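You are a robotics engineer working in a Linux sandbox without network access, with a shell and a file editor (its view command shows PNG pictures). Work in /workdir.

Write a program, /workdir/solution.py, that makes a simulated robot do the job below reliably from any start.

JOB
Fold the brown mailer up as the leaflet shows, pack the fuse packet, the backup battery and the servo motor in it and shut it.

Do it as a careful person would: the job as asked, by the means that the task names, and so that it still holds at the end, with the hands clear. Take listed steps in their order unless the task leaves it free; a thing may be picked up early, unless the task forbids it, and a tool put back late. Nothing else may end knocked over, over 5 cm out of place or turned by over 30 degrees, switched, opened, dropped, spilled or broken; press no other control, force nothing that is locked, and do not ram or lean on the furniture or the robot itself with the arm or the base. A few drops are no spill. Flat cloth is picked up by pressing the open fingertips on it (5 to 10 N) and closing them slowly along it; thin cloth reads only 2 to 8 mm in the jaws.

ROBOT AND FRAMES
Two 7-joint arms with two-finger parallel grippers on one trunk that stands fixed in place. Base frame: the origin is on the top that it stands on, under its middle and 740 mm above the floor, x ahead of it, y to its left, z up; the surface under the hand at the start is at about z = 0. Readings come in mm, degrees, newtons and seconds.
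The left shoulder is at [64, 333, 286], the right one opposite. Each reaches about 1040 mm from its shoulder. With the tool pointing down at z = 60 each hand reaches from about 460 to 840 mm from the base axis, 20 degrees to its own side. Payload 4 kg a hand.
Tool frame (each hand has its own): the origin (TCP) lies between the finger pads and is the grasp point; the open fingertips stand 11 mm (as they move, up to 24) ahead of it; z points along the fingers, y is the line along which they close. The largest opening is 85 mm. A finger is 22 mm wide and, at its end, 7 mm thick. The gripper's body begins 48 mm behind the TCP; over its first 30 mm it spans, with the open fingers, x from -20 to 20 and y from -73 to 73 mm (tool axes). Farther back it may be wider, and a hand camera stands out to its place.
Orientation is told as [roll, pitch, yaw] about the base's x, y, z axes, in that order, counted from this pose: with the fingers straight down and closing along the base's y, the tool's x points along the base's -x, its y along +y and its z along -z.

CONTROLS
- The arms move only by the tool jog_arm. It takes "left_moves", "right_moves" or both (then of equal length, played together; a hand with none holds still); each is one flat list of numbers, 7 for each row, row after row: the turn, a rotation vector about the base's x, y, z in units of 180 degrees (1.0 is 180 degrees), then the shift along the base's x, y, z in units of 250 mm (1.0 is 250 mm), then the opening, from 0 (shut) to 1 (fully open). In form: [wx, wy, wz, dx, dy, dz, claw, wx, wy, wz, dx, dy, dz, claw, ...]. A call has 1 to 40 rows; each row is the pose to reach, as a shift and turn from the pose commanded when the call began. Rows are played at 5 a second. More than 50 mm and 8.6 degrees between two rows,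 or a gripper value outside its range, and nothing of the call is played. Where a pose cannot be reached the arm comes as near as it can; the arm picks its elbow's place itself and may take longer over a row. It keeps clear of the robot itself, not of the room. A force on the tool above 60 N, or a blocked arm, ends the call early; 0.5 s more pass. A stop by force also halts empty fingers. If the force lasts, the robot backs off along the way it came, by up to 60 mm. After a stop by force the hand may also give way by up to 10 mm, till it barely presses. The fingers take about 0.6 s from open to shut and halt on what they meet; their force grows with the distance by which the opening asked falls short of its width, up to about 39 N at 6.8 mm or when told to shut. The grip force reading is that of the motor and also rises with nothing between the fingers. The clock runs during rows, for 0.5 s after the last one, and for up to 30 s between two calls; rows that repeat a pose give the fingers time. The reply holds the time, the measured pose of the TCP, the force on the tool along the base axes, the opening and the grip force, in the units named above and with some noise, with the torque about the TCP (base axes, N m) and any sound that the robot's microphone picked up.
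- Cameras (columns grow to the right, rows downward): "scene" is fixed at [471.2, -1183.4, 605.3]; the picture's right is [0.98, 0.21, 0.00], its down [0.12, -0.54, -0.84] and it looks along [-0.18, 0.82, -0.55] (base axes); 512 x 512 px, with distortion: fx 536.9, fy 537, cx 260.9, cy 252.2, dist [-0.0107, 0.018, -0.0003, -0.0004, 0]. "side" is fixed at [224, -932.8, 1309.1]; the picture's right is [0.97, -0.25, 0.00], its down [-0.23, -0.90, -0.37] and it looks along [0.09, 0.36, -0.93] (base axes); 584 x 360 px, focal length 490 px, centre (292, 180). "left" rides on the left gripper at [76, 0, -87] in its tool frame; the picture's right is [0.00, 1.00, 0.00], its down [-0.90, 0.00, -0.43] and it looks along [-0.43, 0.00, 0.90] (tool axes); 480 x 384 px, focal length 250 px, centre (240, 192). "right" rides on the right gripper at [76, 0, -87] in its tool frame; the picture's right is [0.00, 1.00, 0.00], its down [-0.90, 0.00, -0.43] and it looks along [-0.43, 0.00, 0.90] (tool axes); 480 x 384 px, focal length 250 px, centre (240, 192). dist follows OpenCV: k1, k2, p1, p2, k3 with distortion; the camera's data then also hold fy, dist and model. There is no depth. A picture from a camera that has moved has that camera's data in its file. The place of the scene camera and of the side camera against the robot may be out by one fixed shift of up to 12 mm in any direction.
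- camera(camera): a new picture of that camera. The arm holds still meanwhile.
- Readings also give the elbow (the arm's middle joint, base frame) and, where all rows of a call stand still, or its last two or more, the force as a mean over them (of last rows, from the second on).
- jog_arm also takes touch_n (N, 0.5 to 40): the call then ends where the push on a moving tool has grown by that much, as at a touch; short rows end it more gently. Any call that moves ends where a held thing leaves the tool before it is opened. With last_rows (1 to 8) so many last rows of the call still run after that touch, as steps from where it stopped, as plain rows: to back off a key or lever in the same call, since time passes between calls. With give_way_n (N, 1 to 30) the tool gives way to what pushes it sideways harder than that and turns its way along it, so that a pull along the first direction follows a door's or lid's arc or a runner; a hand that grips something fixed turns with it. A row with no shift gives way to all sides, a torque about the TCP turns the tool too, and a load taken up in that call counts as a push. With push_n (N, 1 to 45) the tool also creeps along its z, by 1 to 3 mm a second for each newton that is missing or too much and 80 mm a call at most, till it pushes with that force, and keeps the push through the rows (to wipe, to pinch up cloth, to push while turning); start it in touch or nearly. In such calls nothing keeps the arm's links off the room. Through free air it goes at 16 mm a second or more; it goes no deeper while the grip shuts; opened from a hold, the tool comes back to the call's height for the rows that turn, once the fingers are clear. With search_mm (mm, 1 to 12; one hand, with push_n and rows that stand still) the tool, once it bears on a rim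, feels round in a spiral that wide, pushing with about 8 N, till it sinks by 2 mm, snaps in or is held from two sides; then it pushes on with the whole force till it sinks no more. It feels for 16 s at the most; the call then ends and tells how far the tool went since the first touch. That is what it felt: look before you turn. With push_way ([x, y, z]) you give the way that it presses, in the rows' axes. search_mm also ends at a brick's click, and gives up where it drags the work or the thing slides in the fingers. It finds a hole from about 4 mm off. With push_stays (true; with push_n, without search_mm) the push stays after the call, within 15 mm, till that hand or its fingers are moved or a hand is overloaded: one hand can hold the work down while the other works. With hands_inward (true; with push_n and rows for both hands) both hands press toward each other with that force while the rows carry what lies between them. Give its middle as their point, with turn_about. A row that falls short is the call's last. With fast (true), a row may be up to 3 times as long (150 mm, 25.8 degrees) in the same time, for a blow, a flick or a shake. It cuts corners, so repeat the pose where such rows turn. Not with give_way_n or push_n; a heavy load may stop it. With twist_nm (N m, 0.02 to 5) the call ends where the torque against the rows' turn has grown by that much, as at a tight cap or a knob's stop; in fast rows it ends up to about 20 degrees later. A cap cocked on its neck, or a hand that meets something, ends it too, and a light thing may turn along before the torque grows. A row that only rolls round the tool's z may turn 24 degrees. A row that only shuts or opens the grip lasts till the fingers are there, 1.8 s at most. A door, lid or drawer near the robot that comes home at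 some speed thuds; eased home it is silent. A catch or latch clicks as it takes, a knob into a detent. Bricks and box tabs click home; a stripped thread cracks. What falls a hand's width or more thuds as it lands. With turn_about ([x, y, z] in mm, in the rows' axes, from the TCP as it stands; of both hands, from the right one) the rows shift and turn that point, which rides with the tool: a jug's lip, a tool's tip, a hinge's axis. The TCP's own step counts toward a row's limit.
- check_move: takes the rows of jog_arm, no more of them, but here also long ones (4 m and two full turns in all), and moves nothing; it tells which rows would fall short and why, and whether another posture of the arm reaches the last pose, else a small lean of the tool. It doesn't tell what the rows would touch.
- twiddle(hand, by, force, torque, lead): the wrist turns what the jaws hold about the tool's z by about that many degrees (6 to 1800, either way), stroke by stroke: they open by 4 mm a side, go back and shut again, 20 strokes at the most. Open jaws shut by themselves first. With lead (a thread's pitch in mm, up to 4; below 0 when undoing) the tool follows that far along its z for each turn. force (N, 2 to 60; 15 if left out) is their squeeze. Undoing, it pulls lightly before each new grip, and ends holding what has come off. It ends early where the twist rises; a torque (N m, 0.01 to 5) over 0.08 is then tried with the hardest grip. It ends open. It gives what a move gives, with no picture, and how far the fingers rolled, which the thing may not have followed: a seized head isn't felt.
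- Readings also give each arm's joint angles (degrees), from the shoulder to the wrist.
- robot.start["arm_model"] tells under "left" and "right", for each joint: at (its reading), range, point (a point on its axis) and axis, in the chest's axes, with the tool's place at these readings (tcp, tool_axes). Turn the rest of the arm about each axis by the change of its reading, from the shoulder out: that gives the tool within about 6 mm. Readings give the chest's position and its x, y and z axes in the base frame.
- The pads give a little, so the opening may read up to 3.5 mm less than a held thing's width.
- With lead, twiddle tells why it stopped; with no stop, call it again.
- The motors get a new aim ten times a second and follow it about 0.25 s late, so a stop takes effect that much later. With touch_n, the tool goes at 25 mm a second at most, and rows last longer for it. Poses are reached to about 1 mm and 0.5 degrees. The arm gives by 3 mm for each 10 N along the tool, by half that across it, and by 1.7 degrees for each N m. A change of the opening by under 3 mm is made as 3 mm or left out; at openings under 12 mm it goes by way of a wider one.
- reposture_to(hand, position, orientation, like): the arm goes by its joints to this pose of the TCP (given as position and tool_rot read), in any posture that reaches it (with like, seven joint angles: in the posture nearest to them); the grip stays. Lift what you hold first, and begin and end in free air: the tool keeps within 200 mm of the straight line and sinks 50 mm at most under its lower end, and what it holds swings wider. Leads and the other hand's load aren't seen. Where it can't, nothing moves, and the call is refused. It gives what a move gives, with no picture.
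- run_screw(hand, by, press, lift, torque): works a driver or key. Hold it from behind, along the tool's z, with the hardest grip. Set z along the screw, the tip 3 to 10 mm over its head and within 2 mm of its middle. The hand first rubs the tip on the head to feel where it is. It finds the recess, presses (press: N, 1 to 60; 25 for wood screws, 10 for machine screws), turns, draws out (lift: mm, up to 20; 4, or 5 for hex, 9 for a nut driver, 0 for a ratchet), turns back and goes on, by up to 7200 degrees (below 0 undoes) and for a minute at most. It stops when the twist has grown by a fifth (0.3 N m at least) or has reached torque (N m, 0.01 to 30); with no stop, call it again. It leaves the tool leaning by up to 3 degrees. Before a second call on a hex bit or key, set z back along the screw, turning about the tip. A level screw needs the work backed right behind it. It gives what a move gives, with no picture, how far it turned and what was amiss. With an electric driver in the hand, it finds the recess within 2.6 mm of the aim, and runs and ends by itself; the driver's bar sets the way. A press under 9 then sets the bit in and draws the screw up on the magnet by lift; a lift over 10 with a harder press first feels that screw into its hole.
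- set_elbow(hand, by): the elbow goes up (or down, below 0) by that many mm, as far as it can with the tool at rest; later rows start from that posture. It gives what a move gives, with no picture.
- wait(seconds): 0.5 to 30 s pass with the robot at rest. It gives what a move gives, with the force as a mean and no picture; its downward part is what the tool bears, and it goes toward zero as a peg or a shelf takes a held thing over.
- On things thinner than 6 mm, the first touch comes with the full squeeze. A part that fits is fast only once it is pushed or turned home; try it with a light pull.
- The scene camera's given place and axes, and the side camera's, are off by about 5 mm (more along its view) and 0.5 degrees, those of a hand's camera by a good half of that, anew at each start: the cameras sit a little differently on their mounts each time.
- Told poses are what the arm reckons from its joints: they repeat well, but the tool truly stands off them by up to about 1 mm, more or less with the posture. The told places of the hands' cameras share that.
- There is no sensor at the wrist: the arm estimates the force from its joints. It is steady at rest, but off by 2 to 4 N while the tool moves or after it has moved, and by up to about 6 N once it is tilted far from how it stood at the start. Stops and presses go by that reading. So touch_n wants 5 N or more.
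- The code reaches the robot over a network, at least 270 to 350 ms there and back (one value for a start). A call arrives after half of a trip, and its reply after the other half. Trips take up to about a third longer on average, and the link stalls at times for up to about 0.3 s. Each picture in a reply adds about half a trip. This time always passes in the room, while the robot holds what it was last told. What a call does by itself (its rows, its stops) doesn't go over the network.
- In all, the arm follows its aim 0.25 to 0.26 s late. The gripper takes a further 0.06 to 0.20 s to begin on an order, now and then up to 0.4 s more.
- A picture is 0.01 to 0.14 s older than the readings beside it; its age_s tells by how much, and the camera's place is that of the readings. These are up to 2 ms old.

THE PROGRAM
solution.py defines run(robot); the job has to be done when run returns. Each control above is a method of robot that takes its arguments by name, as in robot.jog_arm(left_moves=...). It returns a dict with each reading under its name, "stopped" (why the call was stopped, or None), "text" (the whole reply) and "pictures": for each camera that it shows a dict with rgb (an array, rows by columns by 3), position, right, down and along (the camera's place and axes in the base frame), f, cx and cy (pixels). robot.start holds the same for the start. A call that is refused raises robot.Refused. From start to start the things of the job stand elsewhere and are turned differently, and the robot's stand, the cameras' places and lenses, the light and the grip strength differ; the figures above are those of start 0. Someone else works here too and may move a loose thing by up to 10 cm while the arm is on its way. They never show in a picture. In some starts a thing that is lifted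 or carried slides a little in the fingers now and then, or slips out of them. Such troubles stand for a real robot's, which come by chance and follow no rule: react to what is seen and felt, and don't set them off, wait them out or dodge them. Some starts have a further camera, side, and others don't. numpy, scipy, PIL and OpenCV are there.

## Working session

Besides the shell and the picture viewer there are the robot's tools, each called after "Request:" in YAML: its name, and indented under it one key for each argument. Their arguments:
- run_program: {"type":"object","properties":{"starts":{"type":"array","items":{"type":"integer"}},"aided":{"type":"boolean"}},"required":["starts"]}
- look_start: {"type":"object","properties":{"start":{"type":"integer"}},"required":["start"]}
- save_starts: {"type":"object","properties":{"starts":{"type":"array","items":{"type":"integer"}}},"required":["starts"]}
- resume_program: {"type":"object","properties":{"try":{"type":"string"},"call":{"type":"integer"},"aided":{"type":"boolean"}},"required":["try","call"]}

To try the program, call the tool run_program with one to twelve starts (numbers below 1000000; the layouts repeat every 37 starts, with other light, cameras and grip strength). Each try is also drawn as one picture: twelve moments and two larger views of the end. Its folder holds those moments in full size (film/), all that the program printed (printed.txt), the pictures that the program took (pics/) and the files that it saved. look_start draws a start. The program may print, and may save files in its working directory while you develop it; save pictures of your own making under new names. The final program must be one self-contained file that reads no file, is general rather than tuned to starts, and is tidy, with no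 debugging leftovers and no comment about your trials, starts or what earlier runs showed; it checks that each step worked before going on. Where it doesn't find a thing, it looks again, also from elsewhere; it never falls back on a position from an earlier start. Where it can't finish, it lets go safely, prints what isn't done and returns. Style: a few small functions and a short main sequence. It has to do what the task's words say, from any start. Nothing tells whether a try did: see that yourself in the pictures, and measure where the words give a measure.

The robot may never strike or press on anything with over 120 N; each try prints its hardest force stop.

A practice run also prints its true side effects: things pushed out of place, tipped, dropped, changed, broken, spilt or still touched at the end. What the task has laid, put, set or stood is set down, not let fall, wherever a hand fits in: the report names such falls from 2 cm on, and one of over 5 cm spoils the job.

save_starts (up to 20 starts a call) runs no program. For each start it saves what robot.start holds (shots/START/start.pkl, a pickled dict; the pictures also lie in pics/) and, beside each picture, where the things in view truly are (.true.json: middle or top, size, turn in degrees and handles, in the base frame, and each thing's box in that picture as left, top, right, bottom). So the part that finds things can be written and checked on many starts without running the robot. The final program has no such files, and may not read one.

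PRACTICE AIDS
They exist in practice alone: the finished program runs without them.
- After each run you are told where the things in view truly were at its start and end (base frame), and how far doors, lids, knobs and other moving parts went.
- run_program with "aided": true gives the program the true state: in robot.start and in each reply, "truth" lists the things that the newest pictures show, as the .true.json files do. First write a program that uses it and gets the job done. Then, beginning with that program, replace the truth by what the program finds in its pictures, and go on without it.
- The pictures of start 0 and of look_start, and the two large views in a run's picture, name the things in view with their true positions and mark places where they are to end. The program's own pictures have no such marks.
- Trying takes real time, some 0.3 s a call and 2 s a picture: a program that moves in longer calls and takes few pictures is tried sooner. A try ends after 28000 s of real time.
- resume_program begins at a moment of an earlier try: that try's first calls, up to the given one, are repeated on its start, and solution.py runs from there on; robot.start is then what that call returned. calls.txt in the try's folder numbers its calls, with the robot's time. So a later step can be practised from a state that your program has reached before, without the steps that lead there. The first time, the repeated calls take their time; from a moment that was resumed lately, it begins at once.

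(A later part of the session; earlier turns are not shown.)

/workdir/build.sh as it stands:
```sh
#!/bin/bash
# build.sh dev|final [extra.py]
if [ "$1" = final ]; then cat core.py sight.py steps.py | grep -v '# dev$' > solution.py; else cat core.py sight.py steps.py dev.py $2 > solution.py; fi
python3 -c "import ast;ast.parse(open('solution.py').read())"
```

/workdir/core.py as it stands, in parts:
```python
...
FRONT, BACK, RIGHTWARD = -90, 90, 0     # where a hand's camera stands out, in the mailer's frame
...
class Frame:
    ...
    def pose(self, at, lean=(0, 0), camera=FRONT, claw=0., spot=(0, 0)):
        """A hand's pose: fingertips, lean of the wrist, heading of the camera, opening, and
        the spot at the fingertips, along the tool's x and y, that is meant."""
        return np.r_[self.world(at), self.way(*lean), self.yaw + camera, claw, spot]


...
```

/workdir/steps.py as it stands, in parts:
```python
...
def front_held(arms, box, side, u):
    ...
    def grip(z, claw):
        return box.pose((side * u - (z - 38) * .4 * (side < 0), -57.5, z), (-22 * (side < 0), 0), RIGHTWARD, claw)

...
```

```bash
cd /workdir && cat fake.py | cut -c1-260
```

```text
"""kinematic stand-in for the robot: reach, joint limits, clearances"""
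import pickle, numpy as np
from scipy.spatial.transform import Rotation as Rot
R0=np.diag([-1.,1,-1])
def rv(w): 
    t=np.linalg.norm(w)
    if t<1e-12: return np.eye(3)
    k=w/t; K=np.array([[0,-k[2],k[1]],[k[2],0,-k[0]],[-k[1],k[0],0]]); return np.eye(3)+np.sin(t)*K+(1-np.cos(t))*K@K
class Arm:
    def __init__(s,m):
        s.at=np.radians(m['at']); s.q=s.at.copy(); s.lim=np.radians(m['range']); s.P=np.array(m['point'])+[0,0,285.6]; s.A=np.array(m['axis'])
        s.tcp=np.array(m['tcp'])+[0,0,285.6]; s.T=Rot.from_matrix(np.array(m['tool_axes']).T).as_matrix()
    def fk(s,q):
        R=np.eye(3); t=np.zeros(3); P=[];A=[]
        for i in range(7):
            P.append(R@s.P[i]+t); A.append(R@s.A[i]); Ri=rv(s.A[i]*(q[i]-s.at[i])); t=R@(s.P[i]-Ri@s.P[i])+t; R=R@Ri
        return R@s.tcp+t,R@s.T,np.array(P),np.array(A)
    def ik(s,p,R,n=12):
        q=s.q.copy()
        for it in range(n):
            x,T,P,A=s.fk(q); e=np.r_[p-x,200*Rot.from_matrix(R@T.T).as_rotvec()]
            J=np.vstack([np.cross(A,x-P).T,200*A.T]); Ji=J.T@np.linalg.inv(J@J.T+25*np.eye(6))
            z=np.zeros(7); z[2]=-.1*q[2] if it<3 else 0
            q=np.clip(q+np.clip(Ji@e+z-Ji@(J@z),-.3,.3),s.lim[:,0],s.lim[:,1])
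            if it>3 and np.abs(e).max()<.05: break
        s.q=q; x,T,P,A=s.fk(q); return np.linalg.norm(p-x),np.degrees(Rot.from_matrix(R@T.T).magnitude())
    def balls(s,claw):
        x,T,P,A=s.fk(s.q); g=claw*42.5; B=[]
        for sg in(1,-1): B+=[(0,sg*(g+3),12,11),(0,sg*(g+5),-8,12),(0,sg*(g*.75+14),-32,20),(0,sg*(g*.55+30),-65,22)]
        B+=[(0,0,-70,25),(0,0,-110,40),(-42,0,-95,16),(-42,0,-118,16),(78,0,-100,20),(55,0,-120,12),(58,0,-152,25),(58,30,-152,22),(58,-30,-152,22),(0,0,-160,40),(0,0,-210,42),(0,0,-260,45)]
        B=np.array(B,float); out=[np.c_[x+B[:,:3]@T.T,B[:,3]]]
        for a,b,r in((P[5],P[3],48),(P[3],P[1],52),(P[1],P[1]*[1,1,0],50)):
            out.append(np.c_[np.linspace(a,b,8),np.full(8,r)])
        return np.vstack(out)
class Fake:
    class Refused(Exception): pass
    def __init__(s,start,verbose=True):
        s.start=pickle.load(open(f'shots/{start}/start.pkl','rb')); s.arm={h:Arm(s.start['arm_model'][h]) for h in('left','right')}
        s.cmd={h:s.arm[h].fk(s.arm[h].q)[:2]+(1.,) for h in s.arm}; s.t=0; s.verbose=verbose; s.log=[]; s.n=0
    def reply(s,stopped=None):
        r={'clock':s.t,'stopped':stopped,'text':'','pictures':{},'right_elbow':0,'left_elbow':0}
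        for h,a in s.arm.items():
            x,T,P,_=a.fk(a.q); r[h+'_position']=list(x); r[h+'_tool_rot']=list(Rot.from_matrix(T@R0).as_euler('xyz',degrees=True))
            r[h+'_ft_force']=[0,0,0]; r[h+'_finger_gap']=85*s.cmd[h][2]; r[h+'_joint angles']=list(np.degrees(a.q)); r[h+'_gripper_force']=0
        return r
    def wait(s,seconds): s.t+=seconds+.4; return s.reply()
    def camera(s,camera): s.t+=.5; r=s.reply(); r['pictures']={camera:None}; return r
    def jog_arm(s,left_moves=None,right_moves=None,touch_n=None,**k):
        mv={h:np.reshape(m,(-1,7)) for h,m in(('left',left_moves),('right',right_moves)) if m is not None}; c0=dict(s.cmd); s.n+=1
        N=len(next(iter(mv.values()))); assert N<=40; worst={h:(0,0) for h in mv}; gap=(1e9,); stopped=None; Q={h:[] for h in mv}; low=1e9; base=1e9
        for i in range(N):
            for h,m in mv.items():
                p=c0[h][0]+m[i,3:6]*250; R=rv(m[i,:3]*np.pi)@c0[h][1]; d=np.linalg.norm(p-s.cmd[h][0])
                assert d<=50.01 and np.degrees(Rot.from_matrix(R@s.cmd[h][1].T).magnitude())<=8.61
                if touch_n:
                    s.t+=max(0,d/25-.2)
                    if (p+R[:,2]*(24-13*m[i,6]**2))[2]<1: stopped='touch'
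                s.cmd[h]=(p,R,m[i,6]); worst[h]=np.maximum(worst[h],s.arm[h].ik(p,R)); Q[h].append(np.degrees(s.arm[h].q))
            L,Rr=(s.arm[h].balls(s.cmd[h][2]) for h in('left','right'))
            D=np.linalg.norm(L[:,None,:3]-Rr[None,:,:3],axis=2)-L[:,None,3]-Rr[None,:,3]
            if D.min()<gap[0]: gap=(round(D.min()),)+tuple(int(v) for v in np.unravel_index(D.argmin(),D.shape))
            for X in(L,Rr): low=min(low,(X[:20,2]-X[:20,3])[[2,3,6,7,10,11,12,13,14,15,16]].min())
            base=min(base,(np.linalg.norm(Rr[:20,None,:3]-Rr[None,-12:,:3],axis=2)-Rr[:20,None,3]-Rr[None,-12:,3]).min())
            s.t+=.2
            if stopped: break
        s.t+=.9
        msg=''
        for h in mv:
            q=np.array(Q[h]); bad='  <<<<< SHORT %s'%np.round(worst[h]) if max(worst[h])>1 else ''
            msg+=f' {h[0]}: J4 {q[:,3].min():.0f}..{q[:,3].max():.0f} J5 {q[:,4].min():.0f}..{q[:,4].max():.0f} J6 {q[:,5].min():.0f}..{q[:,5].max():.0f} J7 {q[:,6].min():.0f}..{q[:,6].max():.0f}{bad}'
        warn='SHORT' in msg or gap[0]<25 or low<0 or base<25
        s.log.append(warn)
        if s.verbose or warn: print(f'[{s.n} t={s.t:.0f} after {getattr(s,"tag","")}]{msg} gap {gap} low {low:.0f} self {base:.0f}')
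        return s.reply(stopped)
    def set_elbow(s,hand,by): r=s.reply(); r.update(right_elbow=0,left_elbow=0); return r
    def reposture_to(s,**k): return s.reply()
```

```bash
cd /workdir && python3 - <<'EOF'
s = open('steps.py').read()
s = s.replace("box.pose((side * u - (z - 38) * .4 * (side < 0), -57.5, z), (-22 * (side < 0), 0), RIGHTWARD, claw)", "box.pose((side * (u + (z - 38) * .4), -57.5, z), (side * 22, 0), RIGHTWARD, claw)")
open('steps.py', 'w').write(s)
EOF
./build.sh dev && timeout 560 python3 allfake.py > allfake.out 2>&1; grep -v '^==\|^   t' allfake.out | cut -c1-170 | head -20; grep -c '^==' allfake.out
```

```text
[142 t=396 after shut] l: J4 39..61 J5 -1..26 J6 61..87 J7 58..77 gap (16, 21, 34) low 47 self 247
[143 t=397 after shut] l: J4 40..40 J5 27..27 J6 87..87 J7 57..57 gap (16, 21, 34) low 47 self 247
[144 t=401 after astride] l: J4 37..40 J5 29..36 J6 88..89 J7 54..57 gap (16, 21, 34) low 25 self 247
[145 t=405 after latched] l: J4 37..61 J5 11..36 J6 62..90 J7 54..70 gap (19, 21, 34) low 31 self 247
[147 t=397 after shut] l: J4 39..61 J5 -1..26 J6 61..87 J7 58..77 gap (16, 21, 34) low 47 self 247
[148 t=398 after shut] l: J4 40..40 J5 27..27 J6 87..87 J7 57..57 gap (16, 21, 34) low 47 self 247
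[149 t=403 after astride] l: J4 37..40 J5 29..36 J6 88..89 J7 54..57 gap (16, 21, 34) low 25 self 247
[150 t=406 after latched] l: J4 37..61 J5 11..36 J6 62..90 J7 54..70 gap (19, 21, 34) low 31 self 247
[147 t=399 after shut] l: J4 39..61 J5 -1..26 J6 61..87 J7 58..77 gap (16, 21, 34) low 47 self 247
[148 t=400 after shut] l: J4 40..40 J5 27..27 J6 87..87 J7 57..57 gap (16, 21, 34) low 47 self 247
[149 t=405 after astride] l: J4 37..40 J5 29..36 J6 87..89 J7 54..57 gap (16, 21, 34) low 25 self 247
[150 t=408 after latched] l: J4 37..61 J5 11..36 J6 62..90 J7 54..70 gap (19, 21, 34) low 31 self 247
[142 t=387 after shut] l: J4 39..61 J5 -1..26 J6 61..87 J7 58..77 gap (16, 21, 34) low 47 self 247
[143 t=388 after shut] l: J4 40..40 J5 27..27 J6 87..87 J7 57..57 gap (16, 21, 34) low 47 self 247
[144 t=393 after astride] l: J4 37..40 J5 28..36 J6 87..89 J7 54..57 gap (16, 21, 34) low 25 self 247
[145 t=396 after latched] l: J4 37..61 J5 11..36 J6 62..90 J7 54..70 gap (19, 21, 34) low 31 self 247
[147 t=395 after shut] l: J4 39..61 J5 -1..26 J6 61..87 J7 58..77 gap (16, 21, 34) low 47 self 247
[148 t=396 after shut] l: J4 40..40 J5 27..27 J6 87..87 J7 57..57 gap (16, 21, 34) low 47 self 247
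[149 t=401 after astride] l: J4 37..40 J5 29..36 J6 87..89 J7 54..57 gap (16, 21, 34) low 25 self 247
[150 t=404 after latched] l: J4 37..61 J5 11..36 J6 62..90 J7 54..70 gap (19, 21, 34) low 31 self 247
37
```

```bash
cd /workdir && ls && wc -l core.py sight.py steps.py dev.py solution.py && cat core.py
```

```text
allfake.out
allfake.py
build.sh
cal.py
cal2.py
cal3.py
cal4.py
cal5.py
core.py
dev.py
e1.py
e2.py
e3.py
fake.py
fing.py
geo.py
lay.py
lg.sh
lib.py
mont.py
old
ov.py
pics
res.py
runs
seq.py
seq1.py
seq2.py
seq3.py
shots
sight.py
solution.py
start0
steps.py
tab.py
tf2.init
tf2.py
tryfake.py
v
vis.py
vt.py
vt2.py
x1.py
x2.py
x3.py
   220 core.py
   216 sight.py
   683 steps.py
    44 dev.py
  1163 solution.py
  2326 total
"""Folds the mailer up, packs the three spares in it and shuts it."""
import re
from contextlib import contextmanager, suppress

import cv2
import numpy as np
from scipy.spatial.transform import Rotation

BASES = {'left': np.array([60., 330.]), 'right': np.array([60., -330.])}
TOOL_DOWN = np.diag([-1., 1., -1.])
FRONT, BACK, RIGHTWARD = -90, 90, 0     # where a hand's camera stands out, in the mailer's frame


class Unfinished(Exception):
    """A step could not be done."""


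def spin(degrees):
    c, s = np.cos(np.radians(degrees)), np.sin(np.radians(degrees))
    return np.array([[c, -s], [s, c]])


def polar(radius, degrees):
    return radius * spin(degrees)[:, 0]


def unit(vector):
    return np.divide(vector, np.linalg.norm(vector))


def wrap(degrees, span=360):
    return (degrees + span / 2) % span - span / 2


class Frame:
    """A place and a turn on the table. The mailer's u runs along it, its v toward the lid."""

    def __init__(self, x, y, yaw):
        self.xy, self.yaw = np.array([x, y], float), float(yaw)

    def world(self, points):
        points = np.array(points, float)
        points[..., :2] = points[..., :2] @ spin(self.yaw).T + self.xy
        return points

    def local(self, points):
        points = np.array(points, float)
        points[..., :2] = (points[..., :2] - self.xy) @ spin(self.yaw)
        return points

    def way(self, u, v):
        return spin(self.yaw) @ [u, v]

    def pose(self, at, lean=(0, 0), camera=FRONT, claw=0., spot=(0, 0)):
        """A hand's pose: fingertips, lean of the wrist, heading of the camera, opening, and
        the spot at the fingertips, along the tool's x and y, that is meant."""
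        return np.r_[self.world(at), self.way(*lean), self.yaw + camera, claw, spot]


def shifted(pose, way=(0, 0), up=0):
    return pose + np.r_[way, up, np.zeros(6)]


def raised(pose, by):
    return shifted(pose, up=by)


def at_least(pose, z):
    return raised(pose, max(0, z - pose[2]))


def with_claw(pose, claw):
    return np.r_[pose[:6], claw, pose[7:]]


def finger_reach(claw):
    return 24 - 13 * claw ** 2.2


def tool_of(pose):
    """The TCP's position and axes for a pose."""
    lean = Rotation.from_rotvec(np.radians([-pose[4], pose[3], 0]))
    axes = (lean * Rotation.from_euler('z', pose[5] - 180, degrees=True)).as_matrix() @ TOOL_DOWN
    return pose[:3] - axes @ [*pose[7:], finger_reach(pose[6])], axes


def pose_of(tips, axes, fingers):
    up = -axes[:, 2]
    lean = up[:2] / max(np.hypot(*up[:2]), 1e-9) * np.degrees(np.arccos(min(up[2], 1.)))
    upright = Rotation.from_rotvec(np.radians([lean[1], -lean[0], 0])).apply(axes[:, 0])
    return np.r_[tips, lean, np.degrees(np.arctan2(upright[1], upright[0])), fingers]


def swung(pose, hinge, way, degrees):
    """The pose turned about a level hinge."""
    turn = Rotation.from_rotvec(np.radians(degrees) * np.r_[way, 0])
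    return pose_of(hinge + turn.apply(pose[:3] - hinge), turn.as_matrix() @ tool_of(pose)[1], pose[6:])


class Arms:
    """Moves both hands through poses and keeps the newest readings."""

    def __init__(self, robot):
        self.robot, self.reply = robot, robot.start
        self.aim = {hand: self.measured(hand, [min(1., self.gap(hand) / 85), 0, 0]) for hand in BASES}
        self.mounts = {hand: np.zeros(7) for hand in BASES}
        self.clicks = 0

    def gap(self, hand):
        return self.reply[hand + '_finger_gap']

    def measured(self, hand, fingers=None):
        claw, *spot = fingers or self.aim[hand][6:]
        turn = Rotation.from_euler('xyz', self.reply[hand + '_tool_rot'], degrees=True)
        axes = turn.as_matrix() @ TOOL_DOWN
        tips = self.reply[hand + '_position'] + axes @ [*spot, finger_reach(claw)]
        return self.unwound(hand, pose_of(tips, axes, [claw, *spot]))

    @staticmethod
    def unwound(hand, pose):
        """The same pose, counted so that the wrist never turns through its stop on the way there."""
        way = pose[:2] + 5 * pose[3:5] - BASES[hand]
        away = np.degrees(np.arctan2(way[1], way[0]))
        return np.r_[pose[:5], away + wrap(pose[5] - away), pose[6:]]

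    def rows(self, paths, step, turn):
        rows = {hand: [self.aim[hand]] for hand in paths}
        for i in range(max(map(len, paths.values()))):
            legs = {hand: (rows[hand][-1], self.unwound(hand, path[min(i, len(path) - 1)]))
                    for hand, path in paths.items()}
            count = 1
            for a, b in legs.values():
                swing = np.hypot(np.linalg.norm(b[3:5] - a[3:5]), b[5] - a[5]) * 1.1
                shift = np.linalg.norm(b[:3] - a[:3]) + np.linalg.norm(b[7:] - a[7:]) + .3 * swing
                count = max(count, int(np.ceil(shift / step)), int(np.ceil(swing / turn)))
            for hand, (a, b) in legs.items():
                rows[hand] += list(np.linspace(a, b, count + 1)[1:])
        return {hand: poses[1:] for hand, poses in rows.items()}

    def play(self, rows, **options):
        moves = {}
        for hand, poses in rows.items():
            place, axes = tool_of(self.aim[hand])
            moves[hand + '_moves'] = flat = []
            for pose in poses:
                p, a = tool_of(pose)
                row = np.r_[Rotation.from_matrix(a @ axes.T).as_rotvec() / np.pi, (p - place) / 250]
                flat += [float(x) for x in row] + [float(np.clip(pose[6], 0, 1))]
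            self.aim[hand] = pose
        self.reply = self.robot.jog_arm(**moves, **options)
        self.clicks += self.reply['text'].count('click')
        stopped = self.reply['stopped'] or ('out of reach' if 'out of reach' in self.reply['text'] else None)
        for hand in rows:
            if stopped or 'push_n' in options:
                self.aim[hand] = self.measured(hand)
        return stopped

    def move(self, paths, step=40., turn=8., rest=0, loaded=False, **options):
        """Plays the hands' paths together. Tells whether a touch, or a load that slipped out, ended the move.
        Card that comes off the fingers doesn't end it."""
        rows = {hand: poses + poses[-1:] * rest for hand, poses in self.rows(paths, step, turn).items()}
        while all(rows.values()):
            stopped = self.play({hand: poses[:40] for hand, poses in rows.items()}, **options)
            emptied = 'left the tool' in self.reply['text']
            if not stopped:
                rows = {hand: poses[40:] for hand, poses in rows.items()}
            elif emptied and not loaded:
                row = int(re.search(r'stopped in row (\d+)', self.reply['text'])[1])
                rows = self.rows({hand: poses[row - 1:] for hand, poses in rows.items()}, step, turn)
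            elif emptied or 'touch_n' in options:
                return True
            else:
                raise Unfinished(f'a hand was held up ({stopped})')
        return False

    def go(self, hand, *path, **options):
        return self.move({hand: path}, **options)

    def travel(self, paths, **options):
        """A move that ends in free air; what the arms then read is taken as their place."""
        self.move(paths, **options)
        for hand in paths:
            self.aim[hand] = self.measured(hand)

    def fly(self, hand, *path, **options):
        self.travel({hand: path}, **options)

    def touch(self, hand, depth=26):
        """Goes down until the fingertips bear on something, and tells at what height."""
        if not self.go(hand, raised(self.aim[hand], -depth), touch_n=6, step=3.5):
            raise Unfinished('the fingers met nothing to bear on')
        return self.aim[hand][2]

    def pin(self, hand, force=27, brace=(0, 0)):
        """Presses down on what is under the fingertips until this hand moves again.
        The arm's give is allowed for, so that the fingers drag only as hard as brace asks."""
        self.touch(hand)
        along = tool_of(self.aim[hand])[1][:, 2]
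        give = 1.2 * np.eye(3) - .6 * np.outer(along, along)
        aside = (give @ [*brace, -force])[:2]
        self.go(hand, shifted(self.aim[hand], aside, -force / 2), step=8, rest=5,
                push_n=force, push_stays=True, push_way=[0, 0, -1])
        self.aim[hand] = shifted(self.aim[hand], aside, -force)

    def unpin(self, hand, *path):
        self.fly(hand, raised(self.measured(hand), 4), *path, step=25)

    def repose(self, hand, joints):
        """Brings the arm into the posture nearest to joints, with the hand where it is."""
        self.reply = self.robot.reposture_to(hand=hand, position=self.reply[hand + '_position'],
                                             orientation=self.reply[hand + '_tool_rot'], like=joints)
        self.aim[hand] = self.measured(hand)

    def wait(self, seconds):
        self.reply = self.robot.wait(seconds=seconds)

    def view(self, hand, *path):
        """What the hand's camera sees at the end of path."""
        self.fly(hand, *path)
        return View(self.robot.camera(camera=hand)['pictures'][hand], self.mounts[hand])
```

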